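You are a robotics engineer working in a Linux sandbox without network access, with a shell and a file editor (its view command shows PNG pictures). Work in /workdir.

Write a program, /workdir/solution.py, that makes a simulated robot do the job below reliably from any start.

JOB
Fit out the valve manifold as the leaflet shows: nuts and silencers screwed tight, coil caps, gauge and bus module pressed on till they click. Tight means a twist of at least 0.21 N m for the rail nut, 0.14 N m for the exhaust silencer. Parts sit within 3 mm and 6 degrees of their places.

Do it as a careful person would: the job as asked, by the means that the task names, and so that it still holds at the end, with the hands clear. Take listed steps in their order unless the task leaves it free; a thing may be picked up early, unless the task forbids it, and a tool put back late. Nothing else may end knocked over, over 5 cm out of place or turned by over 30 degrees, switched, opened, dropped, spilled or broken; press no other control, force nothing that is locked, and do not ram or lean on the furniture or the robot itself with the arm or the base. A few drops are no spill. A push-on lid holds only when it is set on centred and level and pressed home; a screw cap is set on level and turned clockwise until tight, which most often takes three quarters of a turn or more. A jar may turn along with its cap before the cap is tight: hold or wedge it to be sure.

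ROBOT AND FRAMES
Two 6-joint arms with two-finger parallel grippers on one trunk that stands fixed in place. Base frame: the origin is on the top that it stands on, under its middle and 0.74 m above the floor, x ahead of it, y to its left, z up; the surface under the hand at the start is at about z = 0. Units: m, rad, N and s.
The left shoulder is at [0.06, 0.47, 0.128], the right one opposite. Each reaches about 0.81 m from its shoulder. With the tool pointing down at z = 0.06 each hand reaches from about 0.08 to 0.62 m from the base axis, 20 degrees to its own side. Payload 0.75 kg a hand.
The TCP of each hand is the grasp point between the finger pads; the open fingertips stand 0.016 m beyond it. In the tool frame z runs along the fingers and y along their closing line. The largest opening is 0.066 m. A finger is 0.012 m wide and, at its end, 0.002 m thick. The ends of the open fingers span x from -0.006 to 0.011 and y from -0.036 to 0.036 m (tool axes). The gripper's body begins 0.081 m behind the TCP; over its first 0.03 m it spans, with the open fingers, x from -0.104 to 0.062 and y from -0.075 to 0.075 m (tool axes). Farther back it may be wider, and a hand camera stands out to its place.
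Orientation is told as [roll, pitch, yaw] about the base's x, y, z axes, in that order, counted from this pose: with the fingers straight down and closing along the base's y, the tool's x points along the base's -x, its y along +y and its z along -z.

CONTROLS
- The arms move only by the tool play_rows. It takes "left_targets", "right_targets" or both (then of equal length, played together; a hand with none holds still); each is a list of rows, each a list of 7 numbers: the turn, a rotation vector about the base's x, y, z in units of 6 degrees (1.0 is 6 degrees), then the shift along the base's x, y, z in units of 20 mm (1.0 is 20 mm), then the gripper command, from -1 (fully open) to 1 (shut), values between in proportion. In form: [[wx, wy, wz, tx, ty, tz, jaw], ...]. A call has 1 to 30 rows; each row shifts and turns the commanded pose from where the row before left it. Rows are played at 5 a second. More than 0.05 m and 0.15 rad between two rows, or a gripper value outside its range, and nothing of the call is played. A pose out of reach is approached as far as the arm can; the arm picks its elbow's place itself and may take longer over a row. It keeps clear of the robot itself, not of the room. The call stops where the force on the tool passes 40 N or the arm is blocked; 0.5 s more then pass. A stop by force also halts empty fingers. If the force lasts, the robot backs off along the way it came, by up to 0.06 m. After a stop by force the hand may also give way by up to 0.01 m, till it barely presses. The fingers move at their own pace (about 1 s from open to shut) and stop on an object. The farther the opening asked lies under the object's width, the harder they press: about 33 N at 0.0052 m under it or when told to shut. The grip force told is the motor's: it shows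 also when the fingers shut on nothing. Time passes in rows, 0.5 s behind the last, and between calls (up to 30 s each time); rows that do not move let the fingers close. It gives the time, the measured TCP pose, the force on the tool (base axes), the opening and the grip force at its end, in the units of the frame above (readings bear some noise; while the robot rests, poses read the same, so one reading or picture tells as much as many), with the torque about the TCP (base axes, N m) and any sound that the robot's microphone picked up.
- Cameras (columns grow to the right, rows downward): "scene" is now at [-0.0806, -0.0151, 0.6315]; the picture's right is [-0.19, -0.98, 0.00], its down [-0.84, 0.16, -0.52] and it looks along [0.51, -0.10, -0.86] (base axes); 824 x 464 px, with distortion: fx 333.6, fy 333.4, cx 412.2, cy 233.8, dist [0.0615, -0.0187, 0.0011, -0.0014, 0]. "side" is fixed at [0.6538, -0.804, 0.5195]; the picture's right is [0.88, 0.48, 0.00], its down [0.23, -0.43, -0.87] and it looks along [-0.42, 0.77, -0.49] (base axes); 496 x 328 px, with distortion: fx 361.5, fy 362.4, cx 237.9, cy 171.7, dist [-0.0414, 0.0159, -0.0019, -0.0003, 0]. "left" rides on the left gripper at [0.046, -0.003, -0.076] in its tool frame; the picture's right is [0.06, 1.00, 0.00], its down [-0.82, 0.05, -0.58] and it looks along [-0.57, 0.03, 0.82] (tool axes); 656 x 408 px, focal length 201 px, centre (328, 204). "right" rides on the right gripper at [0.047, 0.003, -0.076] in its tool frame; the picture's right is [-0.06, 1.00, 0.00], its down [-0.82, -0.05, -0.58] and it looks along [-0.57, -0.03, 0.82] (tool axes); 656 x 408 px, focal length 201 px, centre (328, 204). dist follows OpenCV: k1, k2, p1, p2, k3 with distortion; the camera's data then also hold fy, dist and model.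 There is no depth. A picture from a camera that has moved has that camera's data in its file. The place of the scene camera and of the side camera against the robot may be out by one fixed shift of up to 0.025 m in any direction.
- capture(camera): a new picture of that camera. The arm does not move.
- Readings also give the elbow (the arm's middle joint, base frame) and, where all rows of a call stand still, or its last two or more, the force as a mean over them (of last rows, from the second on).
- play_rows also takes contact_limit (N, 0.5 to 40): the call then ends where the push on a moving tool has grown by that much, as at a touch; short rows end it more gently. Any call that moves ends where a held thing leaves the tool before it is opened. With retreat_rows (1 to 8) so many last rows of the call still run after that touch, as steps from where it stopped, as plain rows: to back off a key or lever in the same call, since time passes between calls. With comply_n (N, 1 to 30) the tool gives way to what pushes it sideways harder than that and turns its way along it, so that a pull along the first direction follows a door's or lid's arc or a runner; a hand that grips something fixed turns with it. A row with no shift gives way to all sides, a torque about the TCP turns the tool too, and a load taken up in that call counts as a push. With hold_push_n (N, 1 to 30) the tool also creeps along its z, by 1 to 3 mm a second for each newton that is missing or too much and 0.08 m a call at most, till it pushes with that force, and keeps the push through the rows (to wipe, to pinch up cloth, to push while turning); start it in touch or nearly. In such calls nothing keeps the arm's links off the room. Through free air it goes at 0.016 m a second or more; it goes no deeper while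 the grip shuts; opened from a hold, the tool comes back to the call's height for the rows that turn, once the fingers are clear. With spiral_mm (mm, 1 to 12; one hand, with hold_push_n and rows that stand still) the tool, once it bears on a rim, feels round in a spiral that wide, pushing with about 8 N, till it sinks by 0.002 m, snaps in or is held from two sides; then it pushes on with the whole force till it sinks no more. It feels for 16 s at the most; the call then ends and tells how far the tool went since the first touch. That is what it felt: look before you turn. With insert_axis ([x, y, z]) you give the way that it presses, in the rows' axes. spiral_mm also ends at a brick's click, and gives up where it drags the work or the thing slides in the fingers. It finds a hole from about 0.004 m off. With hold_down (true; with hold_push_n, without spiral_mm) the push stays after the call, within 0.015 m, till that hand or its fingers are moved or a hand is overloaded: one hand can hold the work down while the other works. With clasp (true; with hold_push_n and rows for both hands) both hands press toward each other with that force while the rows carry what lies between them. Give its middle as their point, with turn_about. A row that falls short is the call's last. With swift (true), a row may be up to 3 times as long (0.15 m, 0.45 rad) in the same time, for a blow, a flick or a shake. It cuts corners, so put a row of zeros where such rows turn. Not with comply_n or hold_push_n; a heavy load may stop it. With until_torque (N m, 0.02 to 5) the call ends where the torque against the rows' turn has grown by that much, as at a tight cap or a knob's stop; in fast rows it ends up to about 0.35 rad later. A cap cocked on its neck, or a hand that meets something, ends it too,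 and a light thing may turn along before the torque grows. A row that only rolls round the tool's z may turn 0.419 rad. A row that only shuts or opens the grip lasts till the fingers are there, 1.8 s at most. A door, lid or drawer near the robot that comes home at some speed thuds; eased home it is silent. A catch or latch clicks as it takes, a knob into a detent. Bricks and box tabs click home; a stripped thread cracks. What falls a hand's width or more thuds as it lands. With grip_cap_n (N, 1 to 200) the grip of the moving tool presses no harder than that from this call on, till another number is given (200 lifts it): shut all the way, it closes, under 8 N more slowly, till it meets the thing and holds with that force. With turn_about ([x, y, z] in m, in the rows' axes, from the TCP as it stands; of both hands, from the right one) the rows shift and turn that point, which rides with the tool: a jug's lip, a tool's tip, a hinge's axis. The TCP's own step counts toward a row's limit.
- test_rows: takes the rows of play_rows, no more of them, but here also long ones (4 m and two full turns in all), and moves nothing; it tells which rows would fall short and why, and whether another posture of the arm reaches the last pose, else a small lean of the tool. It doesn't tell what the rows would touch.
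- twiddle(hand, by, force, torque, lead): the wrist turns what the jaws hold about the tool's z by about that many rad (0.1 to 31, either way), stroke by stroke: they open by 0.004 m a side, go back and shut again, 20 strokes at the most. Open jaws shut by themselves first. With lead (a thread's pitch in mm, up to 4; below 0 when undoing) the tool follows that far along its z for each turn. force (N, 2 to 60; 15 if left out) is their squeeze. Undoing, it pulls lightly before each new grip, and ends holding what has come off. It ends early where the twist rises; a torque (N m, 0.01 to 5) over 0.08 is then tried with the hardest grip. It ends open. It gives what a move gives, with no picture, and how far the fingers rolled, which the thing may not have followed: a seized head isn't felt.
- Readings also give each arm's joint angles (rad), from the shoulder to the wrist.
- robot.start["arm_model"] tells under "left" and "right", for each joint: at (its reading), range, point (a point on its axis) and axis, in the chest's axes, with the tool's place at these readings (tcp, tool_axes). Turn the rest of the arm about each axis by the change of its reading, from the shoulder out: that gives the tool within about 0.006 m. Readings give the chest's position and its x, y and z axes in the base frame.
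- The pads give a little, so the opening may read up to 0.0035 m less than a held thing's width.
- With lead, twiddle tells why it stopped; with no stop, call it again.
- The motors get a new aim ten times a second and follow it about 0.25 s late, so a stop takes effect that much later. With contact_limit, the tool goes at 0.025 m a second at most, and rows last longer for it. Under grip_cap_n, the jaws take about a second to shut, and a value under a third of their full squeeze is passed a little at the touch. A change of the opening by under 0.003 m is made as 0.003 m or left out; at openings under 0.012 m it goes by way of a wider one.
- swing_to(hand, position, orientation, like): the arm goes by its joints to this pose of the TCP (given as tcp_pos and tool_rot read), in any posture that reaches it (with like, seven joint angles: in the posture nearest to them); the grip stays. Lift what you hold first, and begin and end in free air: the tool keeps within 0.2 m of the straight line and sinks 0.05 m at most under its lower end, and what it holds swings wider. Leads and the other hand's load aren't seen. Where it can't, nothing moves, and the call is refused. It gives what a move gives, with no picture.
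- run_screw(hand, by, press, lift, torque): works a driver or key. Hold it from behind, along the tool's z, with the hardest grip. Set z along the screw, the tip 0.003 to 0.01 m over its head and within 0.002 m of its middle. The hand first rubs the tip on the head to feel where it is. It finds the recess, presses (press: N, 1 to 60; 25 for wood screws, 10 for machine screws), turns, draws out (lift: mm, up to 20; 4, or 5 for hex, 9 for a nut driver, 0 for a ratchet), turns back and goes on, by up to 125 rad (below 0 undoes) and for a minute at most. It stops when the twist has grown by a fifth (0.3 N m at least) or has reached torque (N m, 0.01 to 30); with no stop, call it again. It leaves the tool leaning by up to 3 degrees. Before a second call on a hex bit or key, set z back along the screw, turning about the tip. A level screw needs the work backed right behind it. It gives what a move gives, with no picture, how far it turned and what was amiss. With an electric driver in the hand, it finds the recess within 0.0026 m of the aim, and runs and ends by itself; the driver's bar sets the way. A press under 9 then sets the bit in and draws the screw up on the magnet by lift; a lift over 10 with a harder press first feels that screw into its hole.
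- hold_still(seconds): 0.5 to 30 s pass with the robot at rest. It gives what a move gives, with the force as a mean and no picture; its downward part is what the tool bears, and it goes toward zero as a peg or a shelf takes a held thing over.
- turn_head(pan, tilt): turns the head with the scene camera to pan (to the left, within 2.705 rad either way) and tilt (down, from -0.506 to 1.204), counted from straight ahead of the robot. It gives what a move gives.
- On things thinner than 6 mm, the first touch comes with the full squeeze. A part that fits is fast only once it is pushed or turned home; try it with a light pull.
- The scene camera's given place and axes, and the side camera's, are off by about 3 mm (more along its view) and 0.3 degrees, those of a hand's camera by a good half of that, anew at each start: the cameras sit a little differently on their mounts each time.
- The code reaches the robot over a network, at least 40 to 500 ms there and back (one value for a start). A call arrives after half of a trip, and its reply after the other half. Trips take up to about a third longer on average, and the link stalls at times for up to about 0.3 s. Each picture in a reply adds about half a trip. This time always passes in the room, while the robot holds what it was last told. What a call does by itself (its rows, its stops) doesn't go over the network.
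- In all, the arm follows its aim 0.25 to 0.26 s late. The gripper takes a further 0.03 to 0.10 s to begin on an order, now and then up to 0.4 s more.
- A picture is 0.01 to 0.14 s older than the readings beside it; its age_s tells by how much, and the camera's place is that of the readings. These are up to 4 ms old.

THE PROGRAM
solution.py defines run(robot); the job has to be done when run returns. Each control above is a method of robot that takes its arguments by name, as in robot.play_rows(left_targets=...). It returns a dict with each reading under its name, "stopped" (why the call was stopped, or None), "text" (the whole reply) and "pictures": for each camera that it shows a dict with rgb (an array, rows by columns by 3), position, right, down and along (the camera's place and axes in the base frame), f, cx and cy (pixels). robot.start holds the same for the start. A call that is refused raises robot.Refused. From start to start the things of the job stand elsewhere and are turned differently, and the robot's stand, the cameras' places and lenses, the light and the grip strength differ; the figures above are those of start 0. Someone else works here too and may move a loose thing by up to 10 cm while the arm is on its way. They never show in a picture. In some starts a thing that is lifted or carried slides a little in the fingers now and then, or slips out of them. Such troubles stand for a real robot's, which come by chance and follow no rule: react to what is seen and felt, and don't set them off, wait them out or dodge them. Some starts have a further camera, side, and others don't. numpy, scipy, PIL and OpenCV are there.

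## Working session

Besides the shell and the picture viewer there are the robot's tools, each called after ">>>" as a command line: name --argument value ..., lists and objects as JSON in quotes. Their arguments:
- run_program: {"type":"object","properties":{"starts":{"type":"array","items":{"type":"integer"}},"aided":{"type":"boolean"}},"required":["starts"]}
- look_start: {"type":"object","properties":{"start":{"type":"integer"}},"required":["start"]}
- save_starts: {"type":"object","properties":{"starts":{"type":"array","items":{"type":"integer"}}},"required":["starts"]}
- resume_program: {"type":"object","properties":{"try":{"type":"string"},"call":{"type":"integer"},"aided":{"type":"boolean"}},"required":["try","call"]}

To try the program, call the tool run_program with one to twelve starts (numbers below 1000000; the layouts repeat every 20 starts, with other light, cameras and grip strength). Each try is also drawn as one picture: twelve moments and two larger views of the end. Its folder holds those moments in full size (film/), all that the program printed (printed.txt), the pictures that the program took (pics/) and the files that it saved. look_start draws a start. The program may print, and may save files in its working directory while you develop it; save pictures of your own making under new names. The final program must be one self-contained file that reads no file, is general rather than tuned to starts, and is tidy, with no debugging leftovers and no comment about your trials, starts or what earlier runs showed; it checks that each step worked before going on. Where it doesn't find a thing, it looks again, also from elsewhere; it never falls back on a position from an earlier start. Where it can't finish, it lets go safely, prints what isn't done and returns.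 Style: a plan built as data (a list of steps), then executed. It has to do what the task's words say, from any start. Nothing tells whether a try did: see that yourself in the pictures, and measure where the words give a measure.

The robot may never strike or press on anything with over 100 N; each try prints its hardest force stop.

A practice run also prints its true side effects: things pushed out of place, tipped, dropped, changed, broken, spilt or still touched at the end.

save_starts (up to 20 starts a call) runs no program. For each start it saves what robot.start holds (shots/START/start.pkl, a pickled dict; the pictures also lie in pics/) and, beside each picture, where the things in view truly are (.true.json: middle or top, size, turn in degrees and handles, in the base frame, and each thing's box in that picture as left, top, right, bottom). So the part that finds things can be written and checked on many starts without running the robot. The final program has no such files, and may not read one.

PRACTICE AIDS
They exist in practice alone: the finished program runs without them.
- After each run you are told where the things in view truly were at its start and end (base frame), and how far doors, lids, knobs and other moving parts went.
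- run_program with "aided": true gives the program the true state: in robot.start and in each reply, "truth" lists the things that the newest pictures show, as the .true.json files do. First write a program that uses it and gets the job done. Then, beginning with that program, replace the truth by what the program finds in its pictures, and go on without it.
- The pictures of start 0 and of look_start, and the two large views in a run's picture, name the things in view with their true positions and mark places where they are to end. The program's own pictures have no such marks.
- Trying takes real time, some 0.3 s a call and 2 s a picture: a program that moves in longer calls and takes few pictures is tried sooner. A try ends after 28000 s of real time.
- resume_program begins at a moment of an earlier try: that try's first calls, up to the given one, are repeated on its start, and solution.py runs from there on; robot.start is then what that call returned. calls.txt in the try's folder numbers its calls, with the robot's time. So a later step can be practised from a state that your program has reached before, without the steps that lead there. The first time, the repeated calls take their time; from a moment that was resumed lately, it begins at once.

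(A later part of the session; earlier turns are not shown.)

>>> run_program --starts '[276,277,278,279,280,281,282,283,284,285,286,287]' --aided false

```text
start 276: the program ran to its end; ended at 1133 s after 1122 calls; force stops 0; side effects: none; picture: runs/037_start276/film.png
truly, at the start (base frame, m): blue valve middle [0.424, 0.279, 0.019], turned -53.0 degrees; green valve middle [0.242, 0.472, 0.019], turned 156.0 degrees; blue valve middle [0.283, 0.331, 0.019], turned -12.0 degrees; blanking plate middle [0.147, 0.219, 0.017], turned -10.0 degrees; green valve middle [0.345, 0.331, 0.019], turned 115.0 degrees; blue valve middle [0.429, 0.37, 0.019], turned 167.0 degrees; clamp rail middle [0.418, -0.005, 0.006], turned -93.0 degrees; coil cap middle [0.343, -0.231, 0.013], turned -130.0 degrees; coil cap middle [0.35, -0.058, 0.013], turned -117.0 degrees; coil cap middle [0.214, -0.315, 0.013], turned -174.0 degrees; coil cap middle [0.089, 0.138, 0.013], turned 92.0 degrees; coil cap middle [0.127, 0.001, 0.013], turned -139.0 degrees; rail nut middle [0.082, 0.259, 0.008], turned 59.0 degrees; rail nut middle [0.181, 0.354, 0.008], turned 37.0 degrees; exhaust silencer middle [0.234, -0.237, 0.024], turned 87.0 degrees; exhaust silencer middle [0.061, -0.32, 0.024], turned -47.0 degrees
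truly, at the end (base frame, m): blue valve middle [0.215, 0.135, 0.047], turned -90.0 degrees; green valve middle [0.215, -0.001, 0.047], turned -90.0 degrees; blue valve middle [0.215, 0.067, 0.047], turned -90.0 degrees; blanking plate middle [0.215, 0.033, 0.045], turned -90.0 degrees; green valve middle [0.215, 0.101, 0.047], turned -90.0 degrees; blue valve middle [0.215, -0.035, 0.047], turned -90.0 degrees; clamp rail middle [0.202, 0.05, 0.068], turned -90.0 degrees; coil cap middle [0.23, -0.001, 0.071], turned 90.0 degrees; coil cap middle [0.23, 0.067, 0.071], turned -90.0 degrees; coil cap middle [0.23, -0.035, 0.071], turned 180.0 degrees; coil cap middle [0.23, 0.135, 0.071], turned 90.0 degrees; coil cap middle [0.23, 0.101, 0.071], turned 180.0 degrees; rail nut middle [0.202, 0.172, 0.082], turned 2.0 degrees; rail nut middle [0.202, -0.072, 0.082], turned 111.0 degrees; exhaust silencer middle [0.277, 0.005, 0.043], turned 153.0 degrees; exhaust silencer middle [0.277, -0.06, 0.043], turned -72.0 degrees
set on blue valve (station 6): the blue valve is not where it was
The manifold is fitted out.

start 277: the program ran to its end; ended at 1498 s after 1390 calls; force stops 0; side effects: none; picture: runs/037_start277/film.png
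truly, at the start (base frame, m): blue valve middle [0.135, 0.213, 0.019], turned 175.0 degrees; green valve middle [0.205, 0.209, 0.019], turned -146.0 degrees; blue valve middle [0.252, 0.309, 0.019], turned -19.0 degrees; blanking plate middle [0.448, -0.068, 0.017], turned -10.0 degrees; green valve middle [0.414, 0.413, 0.019], turned 155.0 degrees; blue valve middle [0.196, 0.124, 0.019], turned 99.0 degrees; clamp rail middle [0.385, 0.155, 0.006], turned 90.0 degrees; coil cap middle [0.125, -0.212, 0.013], turned 120.0 degrees; coil cap middle [0.204, -0.173, 0.013], turned 60.0 degrees; coil cap middle [0.251, -0.451, 0.013], turned -176.0 degrees; coil cap middle [0.187, -0.405, 0.013], turned 178.0 degrees; coil cap middle [0.288, -0.355, 0.013], turned 17.0 degrees; rail nut middle [0.148, -0.018, 0.008], turned 154.0 degrees; rail nut middle [0.585, 0.242, 0.008], turned 176.0 degrees; exhaust silencer middle [0.308, -0.281, 0.024], turned -113.0 degrees; exhaust silencer middle [0.45, -0.164, 0.024], turned 41.0 degrees
truly, at the end (base frame, m): blue valve middle [0.265, 0.035, 0.047], turned -90.0 degrees; green valve middle [0.265, 0.001, 0.047], turned -90.0 degrees; blue valve middle [0.265, -0.033, 0.047], turned -90.0 degrees; blanking plate middle [0.265, -0.067, 0.045], turned -90.0 degrees; green valve middle [0.265, -0.101, 0.047], turned -90.0 degrees; blue valve middle [0.265, -0.135, 0.047], turned -90.0 degrees; clamp rail middle [0.252, -0.05, 0.068], turned 90.0 degrees; coil cap middle [0.28, 0.035, 0.071], turned 90.0 degrees; coil cap middle [0.28, -0.135, 0.071], turned -89.0 degrees; coil cap middle [0.28, -0.033, 0.071], turned 180.0 degrees; coil cap middle [0.28, -0.101, 0.071], turned -180.0 degrees; coil cap middle [0.28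, 0.001, 0.071], turned 90.0 degrees; rail nut middle [0.252, 0.072, 0.082], turned 170.0 degrees; rail nut middle [0.252, -0.172, 0.082], turned 102.0 degrees; exhaust silencer middle [0.327, -0.095, 0.043], turned -66.0 degrees; exhaust silencer middle [0.327, -0.16, 0.043], turned -97.0 degrees
set on blue valve (station 6): the blue valve slipped out of the fingers
set on blue valve (station 6): the blue valve can't be gripped as planned
press on coil cap (coil 6): the fingers missed the coil cap
The manifold is fitted out.

start 278: the program ran to its end; ended at 1657 s after 1309 calls; force stops 0; side effects: none; picture: runs/037_start278/film.png
truly, at the start (base frame, m): blue valve middle [0.497, 0.32, 0.019], turned 38.0 degrees; green valve middle [0.514, 0.232, 0.019], turned 11.0 degrees; blue valve middle [0.395, 0.239, 0.019], turned -61.0 degrees; blanking plate middle [0.667, 0.321, 0.017], turned -88.0 degrees; green valve middle [0.184, -0.006, 0.019], turned -166.0 degrees; blue valve middle [0.346, 0.4, 0.019], turned -107.0 degrees; clamp rail middle [0.487, -0.041, 0.006], turned -92.0 degrees; coil cap middle [0.155, -0.194, 0.013], turned 40.0 degrees; coil cap middle [0.443, -0.283, 0.013], turned 167.0 degrees; coil cap middle [0.426, -0.179, 0.013], turned 109.0 degrees; coil cap middle [0.231, -0.021, 0.013], turned -113.0 degrees; coil cap middle [0.363, -0.197, 0.013], turned 69.0 degrees; rail nut middle [0.337, 0.299, 0.008], turned -54.0 degrees; rail nut middle [0.185, 0.371, 0.008], turned 168.0 degrees; exhaust silencer middle [0.23, -0.091, 0.024], turned -13.0 degrees; exhaust silencer middle [0.196, -0.45, 0.024], turned 99.0 degrees
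truly, at the end (base frame, m): blue valve middle [0.315, 0.017, 0.047], turned -91.0 degrees; green valve middle [0.315, -0.051, 0.047], turned -90.0 degrees; blue valve middle [0.315, -0.085, 0.047], turned -90.0 degrees; blanking plate middle [0.315, -0.017, 0.045], turned -90.0 degrees; green valve middle [0.315, 0.051, 0.047], turned -90.0 degrees; blue valve middle [0.315, 0.085, 0.047], turned -90.0 degrees; clamp rail middle [0.302, 0.001, 0.068], turned -90.0 degrees; coil cap middle [0.33, -0.085, 0.071], turned 90.0 degrees; coil cap middle [0.33, 0.051, 0.071], turned -90.0 degrees; coil cap middle [0.33, 0.017, 0.071], turned 0.0 degrees; coil cap middle [0.33, 0.085, 0.071], turned -90.0 degrees; coil cap middle [0.33, -0.051, 0.071], turned 90.0 degrees; rail nut middle [0.302, 0.122, 0.082], turned -134.0 degrees; rail nut middle [0.302, -0.122, 0.082], turned 105.0 degrees; exhaust silencer middle [0.377, -0.045, 0.043], turned 13.0 degrees; exhaust silencer middle [0.377, -0.11, 0.043], turned 96.0 degrees
set on blue valve (station 1): the blue valve is not where it was
The manifold is fitted out.

start 279: the program ran to its end; ended at 1199 s after 1121 calls; force stops 0; side effects: none; picture: runs/037_start279/film.png
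truly, at the start (base frame, m): blue valve middle [0.418, 0.295, 0.019], turned -14.0 degrees; green valve middle [0.358, 0.232, 0.019], turned -3.0 degrees; blue valve middle [0.057, 0.31, 0.019], turned 88.0 degrees; blanking plate middle [0.283, 0.218, 0.017], turned -139.0 degrees; green valve middle [0.533, 0.315, 0.019], turned 177.0 degrees; blue valve middle [0.328, 0.324, 0.019], turned 68.0 degrees; clamp rail middle [0.125, -0.007, 0.006], turned -88.0 degrees; coil cap middle [0.35, -0.117, 0.013], turned -174.0 degrees; coil cap middle [0.07, -0.308, 0.013], turned 34.0 degrees; coil cap middle [0.215, -0.196, 0.013], turned 25.0 degrees; coil cap middle [0.033, -0.103, 0.013], turned 82.0 degrees; coil cap middle [0.188, -0.303, 0.013], turned -53.0 degrees; rail nut middle [0.39, 0.023, 0.008], turned 67.0 degrees; rail nut middle [0.418, 0.427, 0.008], turned 149.0 degrees; exhaust silencer middle [0.395, -0.043, 0.024], turned 66.0 degrees; exhaust silencer middle [0.131, -0.323, 0.024], turned 114.0 degrees
truly, at the end (base frame, m): blue valve middle [0.215, 0.017, 0.047], turned -90.0 degrees; green valve middle [0.215, 0.051, 0.047], turned -90.0 degrees; blue valve middle [0.215, -0.085, 0.047], turned -90.0 degrees; blanking plate middle [0.215, -0.017, 0.045], turned -90.0 degrees; green valve middle [0.215, -0.051, 0.047], turned -90.0 degrees; blue valve middle [0.215, 0.085, 0.047], turned -90.0 degrees; clamp rail middle [0.202, 0.0, 0.068], turned -90.0 degrees; coil cap middle [0.23, 0.051, 0.071], turned 90.0 degrees; coil cap middle [0.23, -0.085, 0.071], turned -90.0 degrees; coil cap middle [0.23, 0.085, 0.071], turned 90.0 degrees; coil cap middle [0.23, -0.051, 0.071], turned 89.0 degrees; coil cap middle [0.23, 0.017, 0.071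], turned -90.0 degrees; rail nut middle [0.202, -0.122, 0.082], turned 166.0 degrees; rail nut middle [0.202, 0.122, 0.082], turned 73.0 degrees; exhaust silencer middle [0.277, -0.045, 0.043], turned 30.0 degrees; exhaust silencer middle [0.277, -0.11, 0.043], turned 109.0 degrees
The manifold is fitted out.

start 280: the program ran to its end; ended at 1815 s after 1471 calls; force stops 0; side effects: none; picture: runs/037_start280/film.png
truly, at the start (base frame, m): blue valve middle [0.396, 0.154, 0.019], turned -156.0 degrees; green valve middle [0.152, 0.025, 0.019], turned 63.0 degrees; blue valve middle [0.129, 0.17, 0.019], turned -66.0 degrees; blanking plate middle [0.159, 0.34, 0.017], turned -28.0 degrees; green valve middle [0.217, 0.048, 0.019], turned -21.0 degrees; blue valve middle [0.304, 0.197, 0.019], turned -111.0 degrees; clamp rail middle [0.43, -0.164, 0.006], turned -87.0 degrees; coil cap middle [0.246, -0.396, 0.013], turned -30.0 degrees; coil cap middle [0.113, -0.357, 0.013], turned -103.0 degrees; coil cap middle [0.226, -0.224, 0.013], turned 50.0 degrees; coil cap middle [0.233, -0.034, 0.013], turned -165.0 degrees; coil cap middle [0.206, -0.398, 0.013], turned -24.0 degrees; rail nut middle [0.374, 0.228, 0.008], turned 166.0 degrees; rail nut middle [0.472, 0.067, 0.008], turned -10.0 degrees; exhaust silencer middle [0.342, -0.323, 0.024], turned -80.0 degrees; exhaust silencer middle [0.292, -0.507, 0.024], turned -31.0 degrees
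truly, at the end (base frame, m): blue valve middle [0.315, -0.185, 0.047], turned -90.0 degrees; green valve middle [0.315, -0.151, 0.047], turned -90.0 degrees; blue valve middle [0.315, -0.015, 0.047], turned -90.0 degrees; blanking plate middle [0.315, -0.117, 0.045], turned -90.0 degrees; green valve middle [0.315, -0.049, 0.047], turned -90.0 degrees; blue valve middle [0.315, -0.083, 0.047], turned -90.0 degrees; clamp rail middle [0.302, -0.1, 0.068], turned -90.0 degrees; coil cap middle [0.33, -0.083, 0.071], turned -90.0 degrees; coil cap middle [0.33, -0.185, 0.071], turned -180.0 degrees; coil cap middle [0.33, -0.015, 0.071], turned -90.0 degrees; coil cap middle [0.33, -0.049, 0.071], turned 180.0 degrees; coil cap middle [0.33, -0.151, 0.071], turned -90.0 degrees; rail nut middle [0.302, 0.022, 0.083], turned -74.0 degrees; rail nut middle [0.302, -0.222, 0.082], turned -93.0 degrees; exhaust silencer middle [0.377, -0.145, 0.043], turned -53.0 degrees; exhaust silencer middle [0.377, -0.21, 0.043], turned -117.0 degrees
The manifold is fitted out.

start 281: the program ran to its end; ended at 1275 s after 1321 calls; force stops 1, the hardest at 40 N; side effects: none; picture: runs/037_start281/film.png
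truly, at the start (base frame, m): blue valve middle [0.167, 0.024, 0.019], turned 86.0 degrees; green valve middle [0.293, 0.204, 0.019], turned -66.0 degrees; blue valve middle [0.17, 0.113, 0.019], turned 71.0 degrees; blanking plate middle [0.38, 0.374, 0.017], turned -33.0 degrees; green valve middle [0.438, 0.242, 0.019], turned -129.0 degrees; blue valve middle [0.257, 0.385, 0.019], turned -11.0 degrees; clamp rail middle [0.439, 0.011, 0.006], turned -90.0 degrees; coil cap middle [0.222, -0.277, 0.013], turned -168.0 degrees; coil cap middle [0.511, -0.106, 0.013], turned 16.0 degrees; coil cap middle [0.392, -0.178, 0.013], turned -168.0 degrees; coil cap middle [0.343, -0.364, 0.013], turned 95.0 degrees; coil cap middle [0.244, -0.217, 0.013], turned -163.0 degrees; rail nut middle [0.496, 0.014, 0.008], turned 37.0 degrees; rail nut middle [0.643, 0.254, 0.008], turned -145.0 degrees; exhaust silencer middle [0.205, -0.099, 0.024], turned -158.0 degrees; exhaust silencer middle [0.223, -0.348, 0.024], turned -26.0 degrees
truly, at the end (base frame, m): blue valve middle [0.315, 0.017, 0.047], turned -90.0 degrees; green valve middle [0.315, -0.051, 0.047], turned -89.0 degrees; blue valve middle [0.315, 0.085, 0.047], turned -90.0 degrees; blanking plate middle [0.315, -0.017, 0.045], turned -90.0 degrees; green valve middle [0.315, 0.051, 0.047], turned -90.0 degrees; blue valve middle [0.315, -0.085, 0.047], turned -89.0 degrees; clamp rail middle [0.302, 0.001, 0.068], turned -90.0 degrees; coil cap middle [0.33, -0.051, 0.071], turned -180.0 degrees; coil cap middle [0.33, 0.051, 0.071], turned 90.0 degrees; coil cap middle [0.33, 0.085, 0.071], turned 180.0 degrees; coil cap middle [0.33, 0.017, 0.071], turned 90.0 degrees; coil cap middle [0.33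, -0.085, 0.071], turned -90.0 degrees; rail nut middle [0.302, -0.122, 0.082], turned -46.0 degrees; rail nut middle [0.302, 0.122, 0.082], turned 136.0 degrees; exhaust silencer middle [0.377, -0.045, 0.043], turned -112.0 degrees; exhaust silencer middle [0.377, -0.11, 0.043], turned 177.0 degrees
set on green valve (station 5): the green valve slipped out of the fingers
The manifold is fitted out.

start 282: the program ran to its end; ended at 1667 s after 1513 calls; force stops 0; side effects: none; picture: runs/037_start282/film.png
truly, at the start (base frame, m): blue valve middle [0.233, 0.151, 0.019], turned -148.0 degrees; green valve middle [0.246, 0.373, 0.019], turned 130.0 degrees; blue valve middle [-0.007, 0.132, 0.019], turned -87.0 degrees; blanking plate middle [0.108, 0.174, 0.017], turned -77.0 degrees; green valve middle [0.356, 0.269, 0.019], turned -20.0 degrees; blue valve middle [0.338, 0.166, 0.019], turned -127.0 degrees; clamp rail middle [0.426, -0.08, 0.006], turned 92.0 degrees; coil cap middle [0.272, -0.236, 0.013], turned -85.0 degrees; coil cap middle [0.171, -0.096, 0.013], turned 106.0 degrees; coil cap middle [0.518, -0.361, 0.013], turned -101.0 degrees; coil cap middle [0.468, -0.114, 0.013], turned -151.0 degrees; coil cap middle [0.399, -0.245, 0.013], turned 60.0 degrees; rail nut middle [0.129, 0.025, 0.008], turned -61.0 degrees; rail nut middle [0.384, 0.092, 0.008], turned 141.0 degrees; exhaust silencer middle [0.118, -0.347, 0.024], turned 17.0 degrees; exhaust silencer middle [0.479, -0.206, 0.024], turned 72.0 degrees
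truly, at the end (base frame, m): blue valve middle [0.265, -0.135, 0.047], turned -90.0 degrees; green valve middle [0.265, -0.101, 0.047], turned -90.0 degrees; blue valve middle [0.265, -0.033, 0.047], turned -90.0 degrees; blanking plate middle [0.265, -0.067, 0.045], turned -90.0 degrees; green valve middle [0.265, 0.001, 0.047], turned -90.0 degrees; blue valve middle [0.265, 0.035, 0.047], turned -90.0 degrees; clamp rail middle [0.252, -0.049, 0.068], turned 90.0 degrees; coil cap middle [0.28, -0.033, 0.071], turned -90.0 degrees; coil cap middle [0.28, 0.035, 0.071], turned 0.0 degrees; coil cap middle [0.28, 0.001, 0.071], turned -90.0 degrees; coil cap middle [0.28, -0.135, 0.071], turned 90.0 degrees; coil cap middle [0.28, -0.101, 0.071], turned 90.0 degrees; rail nut middle [0.252, -0.172, 0.082], turned -69.0 degrees; rail nut middle [0.252, 0.072, 0.082], turned 50.0 degrees; exhaust silencer middle [0.327, -0.16, 0.043], turned 16.0 degrees; exhaust silencer middle [0.327, -0.095, 0.043], turned -165.0 degrees
The manifold is fitted out.

start 283: the program ran to its end; ended at 1170 s after 1051 calls; force stops 0; side effects: none; picture: runs/037_start283/film.png
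truly, at the start (base frame, m): blue valve middle [0.13, -0.028, 0.019], turned -140.0 degrees; green valve middle [0.47, 0.143, 0.019], turned 168.0 degrees; blue valve middle [0.31, 0.238, 0.019], turned 15.0 degrees; blanking plate middle [0.423, 0.36, 0.017], turned -79.0 degrees; green valve middle [0.251, 0.245, 0.019], turned 174.0 degrees; blue valve middle [0.416, 0.234, 0.019], turned 92.0 degrees; clamp rail middle [0.419, 0.053, 0.006], turned -93.0 degrees; coil cap middle [0.454, -0.212, 0.013], turned -100.0 degrees; coil cap middle [0.185, -0.108, 0.013], turned -1.0 degrees; coil cap middle [0.262, -0.29, 0.013], turned 60.0 degrees; coil cap middle [0.039, -0.301, 0.013], turned 127.0 degrees; coil cap middle [0.376, -0.062, 0.013], turned -123.0 degrees; rail nut middle [0.132, 0.113, 0.008], turned -173.0 degrees; rail nut middle [0.052, 0.143, 0.008], turned 33.0 degrees; exhaust silencer middle [0.122, -0.212, 0.024], turned -50.0 degrees; exhaust silencer middle [0.213, -0.328, 0.024], turned 140.0 degrees
truly, at the end (base frame, m): blue valve middle [0.265, 0.085, 0.047], turned -90.0 degrees; green valve middle [0.265, -0.051, 0.047], turned -90.0 degrees; blue valve middle [0.265, 0.017, 0.047], turned -90.0 degrees; blanking plate middle [0.265, -0.017, 0.045], turned -90.0 degrees; green valve middle [0.265, 0.051, 0.047], turned -90.0 degrees; blue valve middle [0.265, -0.085, 0.047], turned -89.0 degrees; clamp rail middle [0.253, 0.0, 0.068], turned -90.0 degrees; coil cap middle [0.28, 0.051, 0.071], turned 0.0 degrees; coil cap middle [0.28, 0.085, 0.071], turned -90.0 degrees; coil cap middle [0.28, 0.017, 0.071], turned 0.0 degrees; coil cap middle [0.28, -0.051, 0.071], turned 0.0 degrees; coil cap middle [0.28, -0.085, 0.071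], turned 90.0 degrees; rail nut middle [0.252, 0.122, 0.082], turned -161.0 degrees; rail nut middle [0.252, -0.122, 0.082], turned -45.0 degrees; exhaust silencer middle [0.327, -0.045, 0.043], turned 36.0 degrees; exhaust silencer middle [0.327, -0.11, 0.043], turned 18.0 degrees
The manifold is fitted out.

start 284: the program ran to its end; ended at 1681 s after 1242 calls; force stops 0; side effects: none; picture: runs/037_start284/film.png
truly, at the start (base frame, m): blue valve middle [0.18, 0.017, 0.019], turned 4.0 degrees; green valve middle [0.366, 0.278, 0.019], turned 113.0 degrees; blue valve middle [0.475, 0.245, 0.019], turned -163.0 degrees; blanking plate middle [0.503, 0.355, 0.017], turned -88.0 degrees; green valve middle [0.234, 0.217, 0.019], turned -3.0 degrees; blue valve middle [0.498, 0.12, 0.019], turned 114.0 degrees; clamp rail middle [0.443, -0.072, 0.006], turned -81.0 degrees; coil cap middle [0.464, -0.398, 0.013], turned 35.0 degrees; coil cap middle [0.232, -0.329, 0.013], turned -1.0 degrees; coil cap middle [0.247, -0.221, 0.013], turned -176.0 degrees; coil cap middle [0.371, -0.409, 0.013], turned 146.0 degrees; coil cap middle [0.194, -0.069, 0.013], turned 111.0 degrees; rail nut middle [0.123, 0.304, 0.008], turned -125.0 degrees; rail nut middle [0.319, 0.35, 0.008], turned 126.0 degrees; exhaust silencer middle [0.622, -0.284, 0.024], turned 171.0 degrees; exhaust silencer middle [0.362, -0.362, 0.024], turned 98.0 degrees
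truly, at the end (base frame, m): blue valve middle [0.315, 0.017, 0.047], turned -90.0 degrees; green valve middle [0.315, -0.051, 0.047], turned -90.0 degrees; blue valve middle [0.315, 0.085, 0.047], turned -90.0 degrees; blanking plate middle [0.315, -0.017, 0.045], turned -90.0 degrees; green valve middle [0.315, 0.051, 0.047], turned -90.0 degrees; blue valve middle [0.315, -0.085, 0.047], turned -90.0 degrees; clamp rail middle [0.302, 0.001, 0.068], turned -90.0 degrees; coil cap middle [0.33, -0.051, 0.071], turned 0.0 degrees; coil cap middle [0.33, -0.085, 0.071], turned 90.0 degrees; coil cap middle [0.33, 0.051, 0.071], turned -90.0 degrees; coil cap middle [0.33, 0.017, 0.071], turned 90.0 degrees; coil cap middle [0.33, 0.085, 0.071], turned 90.0 degrees; rail nut middle [0.302, -0.122, 0.082], turned 97.0 degrees; rail nut middle [0.302, 0.122, 0.082], turned 34.0 degrees; exhaust silencer middle [0.377, -0.11, 0.043], turned -36.0 degrees; exhaust silencer middle [0.377, -0.045, 0.043], turned 145.0 degrees
set on blue valve (station 6): the blue valve is not where it was
The manifold is fitted out.

start 285: the program ran to its end; ended at 1373 s after 1129 calls; force stops 4, the hardest at 42 N; side effects: none; picture: runs/037_start285/film.png
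truly, at the start (base frame, m): blue valve middle [0.34, 0.506, 0.019], turned 72.0 degrees; green valve middle [0.447, 0.318, 0.019], turned -45.0 degrees; blue valve middle [0.328, 0.57, 0.019], turned -154.0 degrees; blanking plate middle [0.446, 0.212, 0.017], turned 44.0 degrees; green valve middle [0.153, 0.157, 0.019], turned -60.0 degrees; blue valve middle [0.161, 0.295, 0.019], turned 98.0 degrees; clamp rail middle [0.448, 0.021, 0.006], turned -95.0 degrees; coil cap middle [0.246, -0.182, 0.013], turned -108.0 degrees; coil cap middle [0.396, -0.204, 0.013], turned -10.0 degrees; coil cap middle [0.16, -0.215, 0.013], turned 96.0 degrees; coil cap middle [0.219, -0.258, 0.013], turned 39.0 degrees; coil cap middle [0.28, -0.223, 0.013], turned -9.0 degrees; rail nut middle [0.427, 0.384, 0.008], turned -77.0 degrees; rail nut middle [0.362, 0.435, 0.008], turned 79.0 degrees; exhaust silencer middle [0.124, 0.004, 0.024], turned 136.0 degrees; exhaust silencer middle [0.385, -0.069, 0.024], turned 145.0 degrees
truly, at the end (base frame, m): blue valve middle [0.265, 0.117, 0.047], turned -90.0 degrees; green valve middle [0.265, 0.151, 0.047], turned -90.0 degrees; blue valve middle [0.265, 0.185, 0.047], turned -90.0 degrees; blanking plate middle [0.265, 0.083, 0.045], turned -90.0 degrees; green valve middle [0.265, 0.049, 0.047], turned -90.0 degrees; blue valve middle [0.265, 0.015, 0.047], turned -90.0 degrees; clamp rail middle [0.252, 0.1, 0.068], turned -90.0 degrees; coil cap middle [0.246, -0.182, 0.013], turned -108.0 degrees; coil cap middle [0.396, -0.204, 0.013], turned -10.0 degrees; coil cap middle [0.16, -0.215, 0.013], turned 96.0 degrees; coil cap middle [0.219, -0.258, 0.013], turned 39.0 degrees; coil cap middle [0.28, -0.223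, 0.013], turned -9.0 degrees; rail nut middle [0.252, 0.222, 0.082], turned -39.0 degrees; rail nut middle [0.252, -0.022, 0.082], turned 1.0 degrees; exhaust silencer middle [0.327, 0.055, 0.043], turned 20.0 degrees; exhaust silencer middle [0.327, -0.01, 0.043], turned -178.0 degrees
tighten exhaust silencer (exhaust 2): the exhaust silencer does not get tight
tighten exhaust silencer (exhaust 2): the exhaust silencer does not sit right on exhaust 2
set on exhaust silencer (exhaust 2): the exhaust silencer slipped out of the fingers
tighten exhaust silencer (exhaust 2): the exhaust silencer does not sit right on exhaust 2
set on exhaust silencer (exhaust 2): the right arm was stopped on its way
set on exhaust silencer (exhaust 2): the exhaust silencer slipped out of the fingers
set on exhaust silencer (exhaust 2): the right arm was stopped on its way
set on exhaust silencer (exhaust 2): the exhaust silencer slipped out of the fingers
set on exhaust silencer (exhaust 2): the exhaust silencer has shifted too far in the fingers
set on exhaust silencer (exhaust 2): the exhaust silencer slipped out of the fingers
set on exhaust silencer (exhaust 2): the exhaust silencer slipped out of the fingers
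Not done: set on exhaust silencer (exhaust 2); tighten exhaust silencer (exhaust 2); press on bus module (the connector); press on gauge (the gauge port); press on coil cap (coil 1); press on coil cap (coil 2); press on coil cap (coil 3); press on coil cap (coil 5); press on coil cap (coil 6)

start 286: the program ran to its end; ended at 1269 s after 1152 calls; force stops 0; side effects: none; picture: runs/037_start286/film.png
truly, at the start (base frame, m): blue valve middle [0.554, 0.316, 0.019], turned -56.0 degrees; green valve middle [0.279, 0.454, 0.019], turned 82.0 degrees; blue valve middle [0.363, 0.26, 0.019], turned -87.0 degrees; blanking plate middle [0.191, 0.336, 0.017], turned -12.0 degrees; green valve middle [0.641, 0.375, 0.019], turned -91.0 degrees; blue valve middle [0.3, 0.33, 0.019], turned -67.0 degrees; clamp rail middle [0.442, -0.006, 0.006], turned -84.0 degrees; coil cap middle [0.339, -0.277, 0.013], turned 170.0 degrees; coil cap middle [0.25, -0.014, 0.013], turned 136.0 degrees; coil cap middle [0.364, -0.17, 0.013], turned -125.0 degrees; coil cap middle [0.152, -0.279, 0.013], turned 4.0 degrees; coil cap middle [0.084, -0.118, 0.013], turned -30.0 degrees; rail nut middle [0.498, 0.189, 0.008], turned -116.0 degrees; rail nut middle [0.228, 0.131, 0.008], turned -176.0 degrees; exhaust silencer middle [0.227, -0.237, 0.024], turned -75.0 degrees; exhaust silencer middle [0.183, 0.044, 0.024], turned 3.0 degrees
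truly, at the end (base frame, m): blue valve middle [0.315, -0.035, 0.047], turned -90.0 degrees; green valve middle [0.315, 0.101, 0.047], turned -90.0 degrees; blue valve middle [0.315, 0.135, 0.047], turned -90.0 degrees; blanking plate middle [0.315, 0.033, 0.045], turned -90.0 degrees; green valve middle [0.315, -0.001, 0.047], turned -90.0 degrees; blue valve middle [0.315, 0.067, 0.047], turned -90.0 degrees; clamp rail middle [0.302, 0.05, 0.068], turned -90.0 degrees; coil cap middle [0.33, 0.101, 0.071], turned -90.0 degrees; coil cap middle [0.33, -0.035, 0.071], turned -179.0 degrees; coil cap middle [0.33, -0.001, 0.071], turned -91.0 degrees; coil cap middle [0.33, 0.067, 0.071], turned -90.0 degrees; coil cap middle [0.33, 0.135, 0.071], turned -90.0 degrees; rail nut middle [0.302, 0.172, 0.082], turned -124.0 degrees; rail nut middle [0.302, -0.072, 0.082], turned 77.0 degrees; exhaust silencer middle [0.377, -0.06, 0.043], turned -30.0 degrees; exhaust silencer middle [0.377, 0.005, 0.043], turned -100.0 degrees
The manifold is fitted out.

start 287: the program ran to its end; ended at 1778 s after 1357 calls; force stops 0; side effects: none; picture: runs/037_start287/film.png
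truly, at the start (base frame, m): blue valve middle [0.59, 0.283, 0.019], turned 12.0 degrees; green valve middle [0.252, 0.364, 0.019], turned 145.0 degrees; blue valve middle [0.251, 0.426, 0.019], turned -82.0 degrees; blanking plate middle [0.264, 0.262, 0.017], turned 140.0 degrees; green valve middle [0.446, 0.311, 0.019], turned 139.0 degrees; blue valve middle [0.091, 0.288, 0.019], turned -153.0 degrees; clamp rail middle [0.468, 0.047, 0.006], turned -96.0 degrees; coil cap middle [0.185, -0.209, 0.013], turned 57.0 degrees; coil cap middle [0.359, -0.246, 0.013], turned 138.0 degrees; coil cap middle [0.238, -0.155, 0.013], turned 39.0 degrees; coil cap middle [0.254, -0.258, 0.013], turned -60.0 degrees; coil cap middle [0.349, -0.333, 0.013], turned -13.0 degrees; rail nut middle [0.26, 0.201, 0.008], turned -69.0 degrees; rail nut middle [0.328, 0.428, 0.008], turned 61.0 degrees; exhaust silencer middle [0.447, -0.313, 0.024], turned -77.0 degrees; exhaust silencer middle [0.238, -0.417, 0.024], turned -146.0 degrees
truly, at the end (base frame, m): blue valve middle [0.315, 0.017, 0.047], turned -90.0 degrees; green valve middle [0.315, -0.051, 0.047], turned -90.0 degrees; blue valve middle [0.315, 0.085, 0.047], turned -90.0 degrees; blanking plate middle [0.315, -0.017, 0.045], turned -90.0 degrees; green valve middle [0.315, 0.051, 0.047], turned -90.0 degrees; blue valve middle [0.315, -0.085, 0.047], turned -90.0 degrees; clamp rail middle [0.303, 0.0, 0.068], turned -90.0 degrees; coil cap middle [0.33, -0.051, 0.071], turned 0.0 degrees; coil cap middle [0.33, -0.085, 0.071], turned 180.0 degrees; coil cap middle [0.33, 0.085, 0.071], turned 90.0 degrees; coil cap middle [0.33, 0.017, 0.071], turned 180.0 degrees; coil cap middle [0.33, 0.051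, 0.071], turned 90.0 degrees; rail nut middle [0.302, 0.122, 0.082], turned 20.0 degrees; rail nut middle [0.302, -0.122, 0.082], turned -18.0 degrees; exhaust silencer middle [0.377, -0.045, 0.043], turned -25.0 degrees; exhaust silencer middle [0.377, -0.11, 0.043], turned -134.0 degrees
set on clamp rail (the studs): the clamp rail slipped out of the fingers
The manifold is fitted out.
```

```bash
cd /workdir; OMP_NUM_THREADS=1 python dev/ends.py 037; ls runs/037_start285; ls runs/037_start285/pics | wc -l; cat runs/037_start285/printed.txt; wc runs/037_start285/calls.txt; ls src; cat dev/ends.py
```

```text
calls.txt
film
film.png
pics
printed.txt
solution.py
342
tighten exhaust silencer (exhaust 2): the exhaust silencer does not get tight
tighten exhaust silencer (exhaust 2): the exhaust silencer does not sit right on exhaust 2
set on exhaust silencer (exhaust 2): the exhaust silencer slipped out of the fingers
tighten exhaust silencer (exhaust 2): the exhaust silencer does not sit right on exhaust 2
set on exhaust silencer (exhaust 2): the right arm was stopped on its way
set on exhaust silencer (exhaust 2): the exhaust silencer slipped out of the fingers
set on exhaust silencer (exhaust 2): the right arm was stopped on its way
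set on exhaust silencer (exhaust 2): the exhaust silencer slipped out of the fingers
set on exhaust silencer (exhaust 2): the exhaust silencer has shifted too far in the fingers
set on exhaust silencer (exhaust 2): the exhaust silencer slipped out of the fingers
set on exhaust silencer (exhaust 2): the exhaust silencer slipped out of the fingers
Not done: set on exhaust silencer (exhaust 2); tighten exhaust silencer (exhaust 2); press on bus module (the connector); press on gauge (the gauge port); press on coil cap (coil 1); press on coil cap (coil 2); press on coil cap (coil 3); press on coil cap (coil 5); press on coil cap (coil 6)
 1129  4516 24421 runs/037_start285/calls.txt
a_geometry.py
b_solids.py
c_shapes.py
d_vision.py
e_arm.py
f_search.py
g_bench.py
h_grasp.py
i_handling.py
j_fitting.py
k_plan.py
# ends.py RUN : last hand picture of each try, side by side
import sys,glob,os,cv2,numpy as np
tiles=[]
for d in sorted(glob.glob(f'/workdir/runs/{sys.argv[1]}_start*')):
    fs=sorted((int(os.path.basename(f).split('_')[0]),f) for f in glob.glob(d+'/pics/*.png') if 'scene' not in f and 'side' not in f)
    im=cv2.imread(fs[-1][1])[:300,80:576].copy()
    im=(255*(im/255.)**0.7).astype(np.uint8)
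    cv2.putText(im,d.split('start')[1],(5,290),0,0.7,(0,255,255),2)
    tiles.append(im)
while len(tiles)%3: tiles.append(tiles[0]*0)
cv2.imwrite('/workdir/v/a.png',np.vstack([np.hstack(tiles[i:i+3]) for i in range(0,len(tiles),3)]))
tiles=[]
for d in sorted(glob.glob(f'/workdir/runs/{sys.argv[1]}_start*')):
    im=cv2.imread(sorted(glob.glob(d+'/film/*.png'))[-1])
    h,w=im.shape[:2]
    hsv=cv2.cvtColor(im,cv2.COLOR_BGR2HSV)
    m=(hsv[...,1]>120)&(hsv[...,0]>50)&(hsv[...,0]<75)&(hsv[...,2]>50)
    m[:,:w//4]=0; m[:,3*w//4:]=0
    ys,xs=np.nonzero(m); cx,cy=int(np.median(xs)),int(np.median(ys))
    t=cv2.resize(im[cy-55:cy+25,cx-85:cx+85],None,fx=3,fy=3,interpolation=cv2.INTER_CUBIC)
    cv2.putText(t,d.split('start')[1],(5,230),0,0.7,(0,0,255),2)
    tiles.append(t)
while len(tiles)%3: tiles.append(tiles[0]*0)
cv2.imwrite('/workdir/v/b.png',np.vstack([np.hstack(tiles[i:i+3]) for i in range(0,len(tiles),3)]))
```

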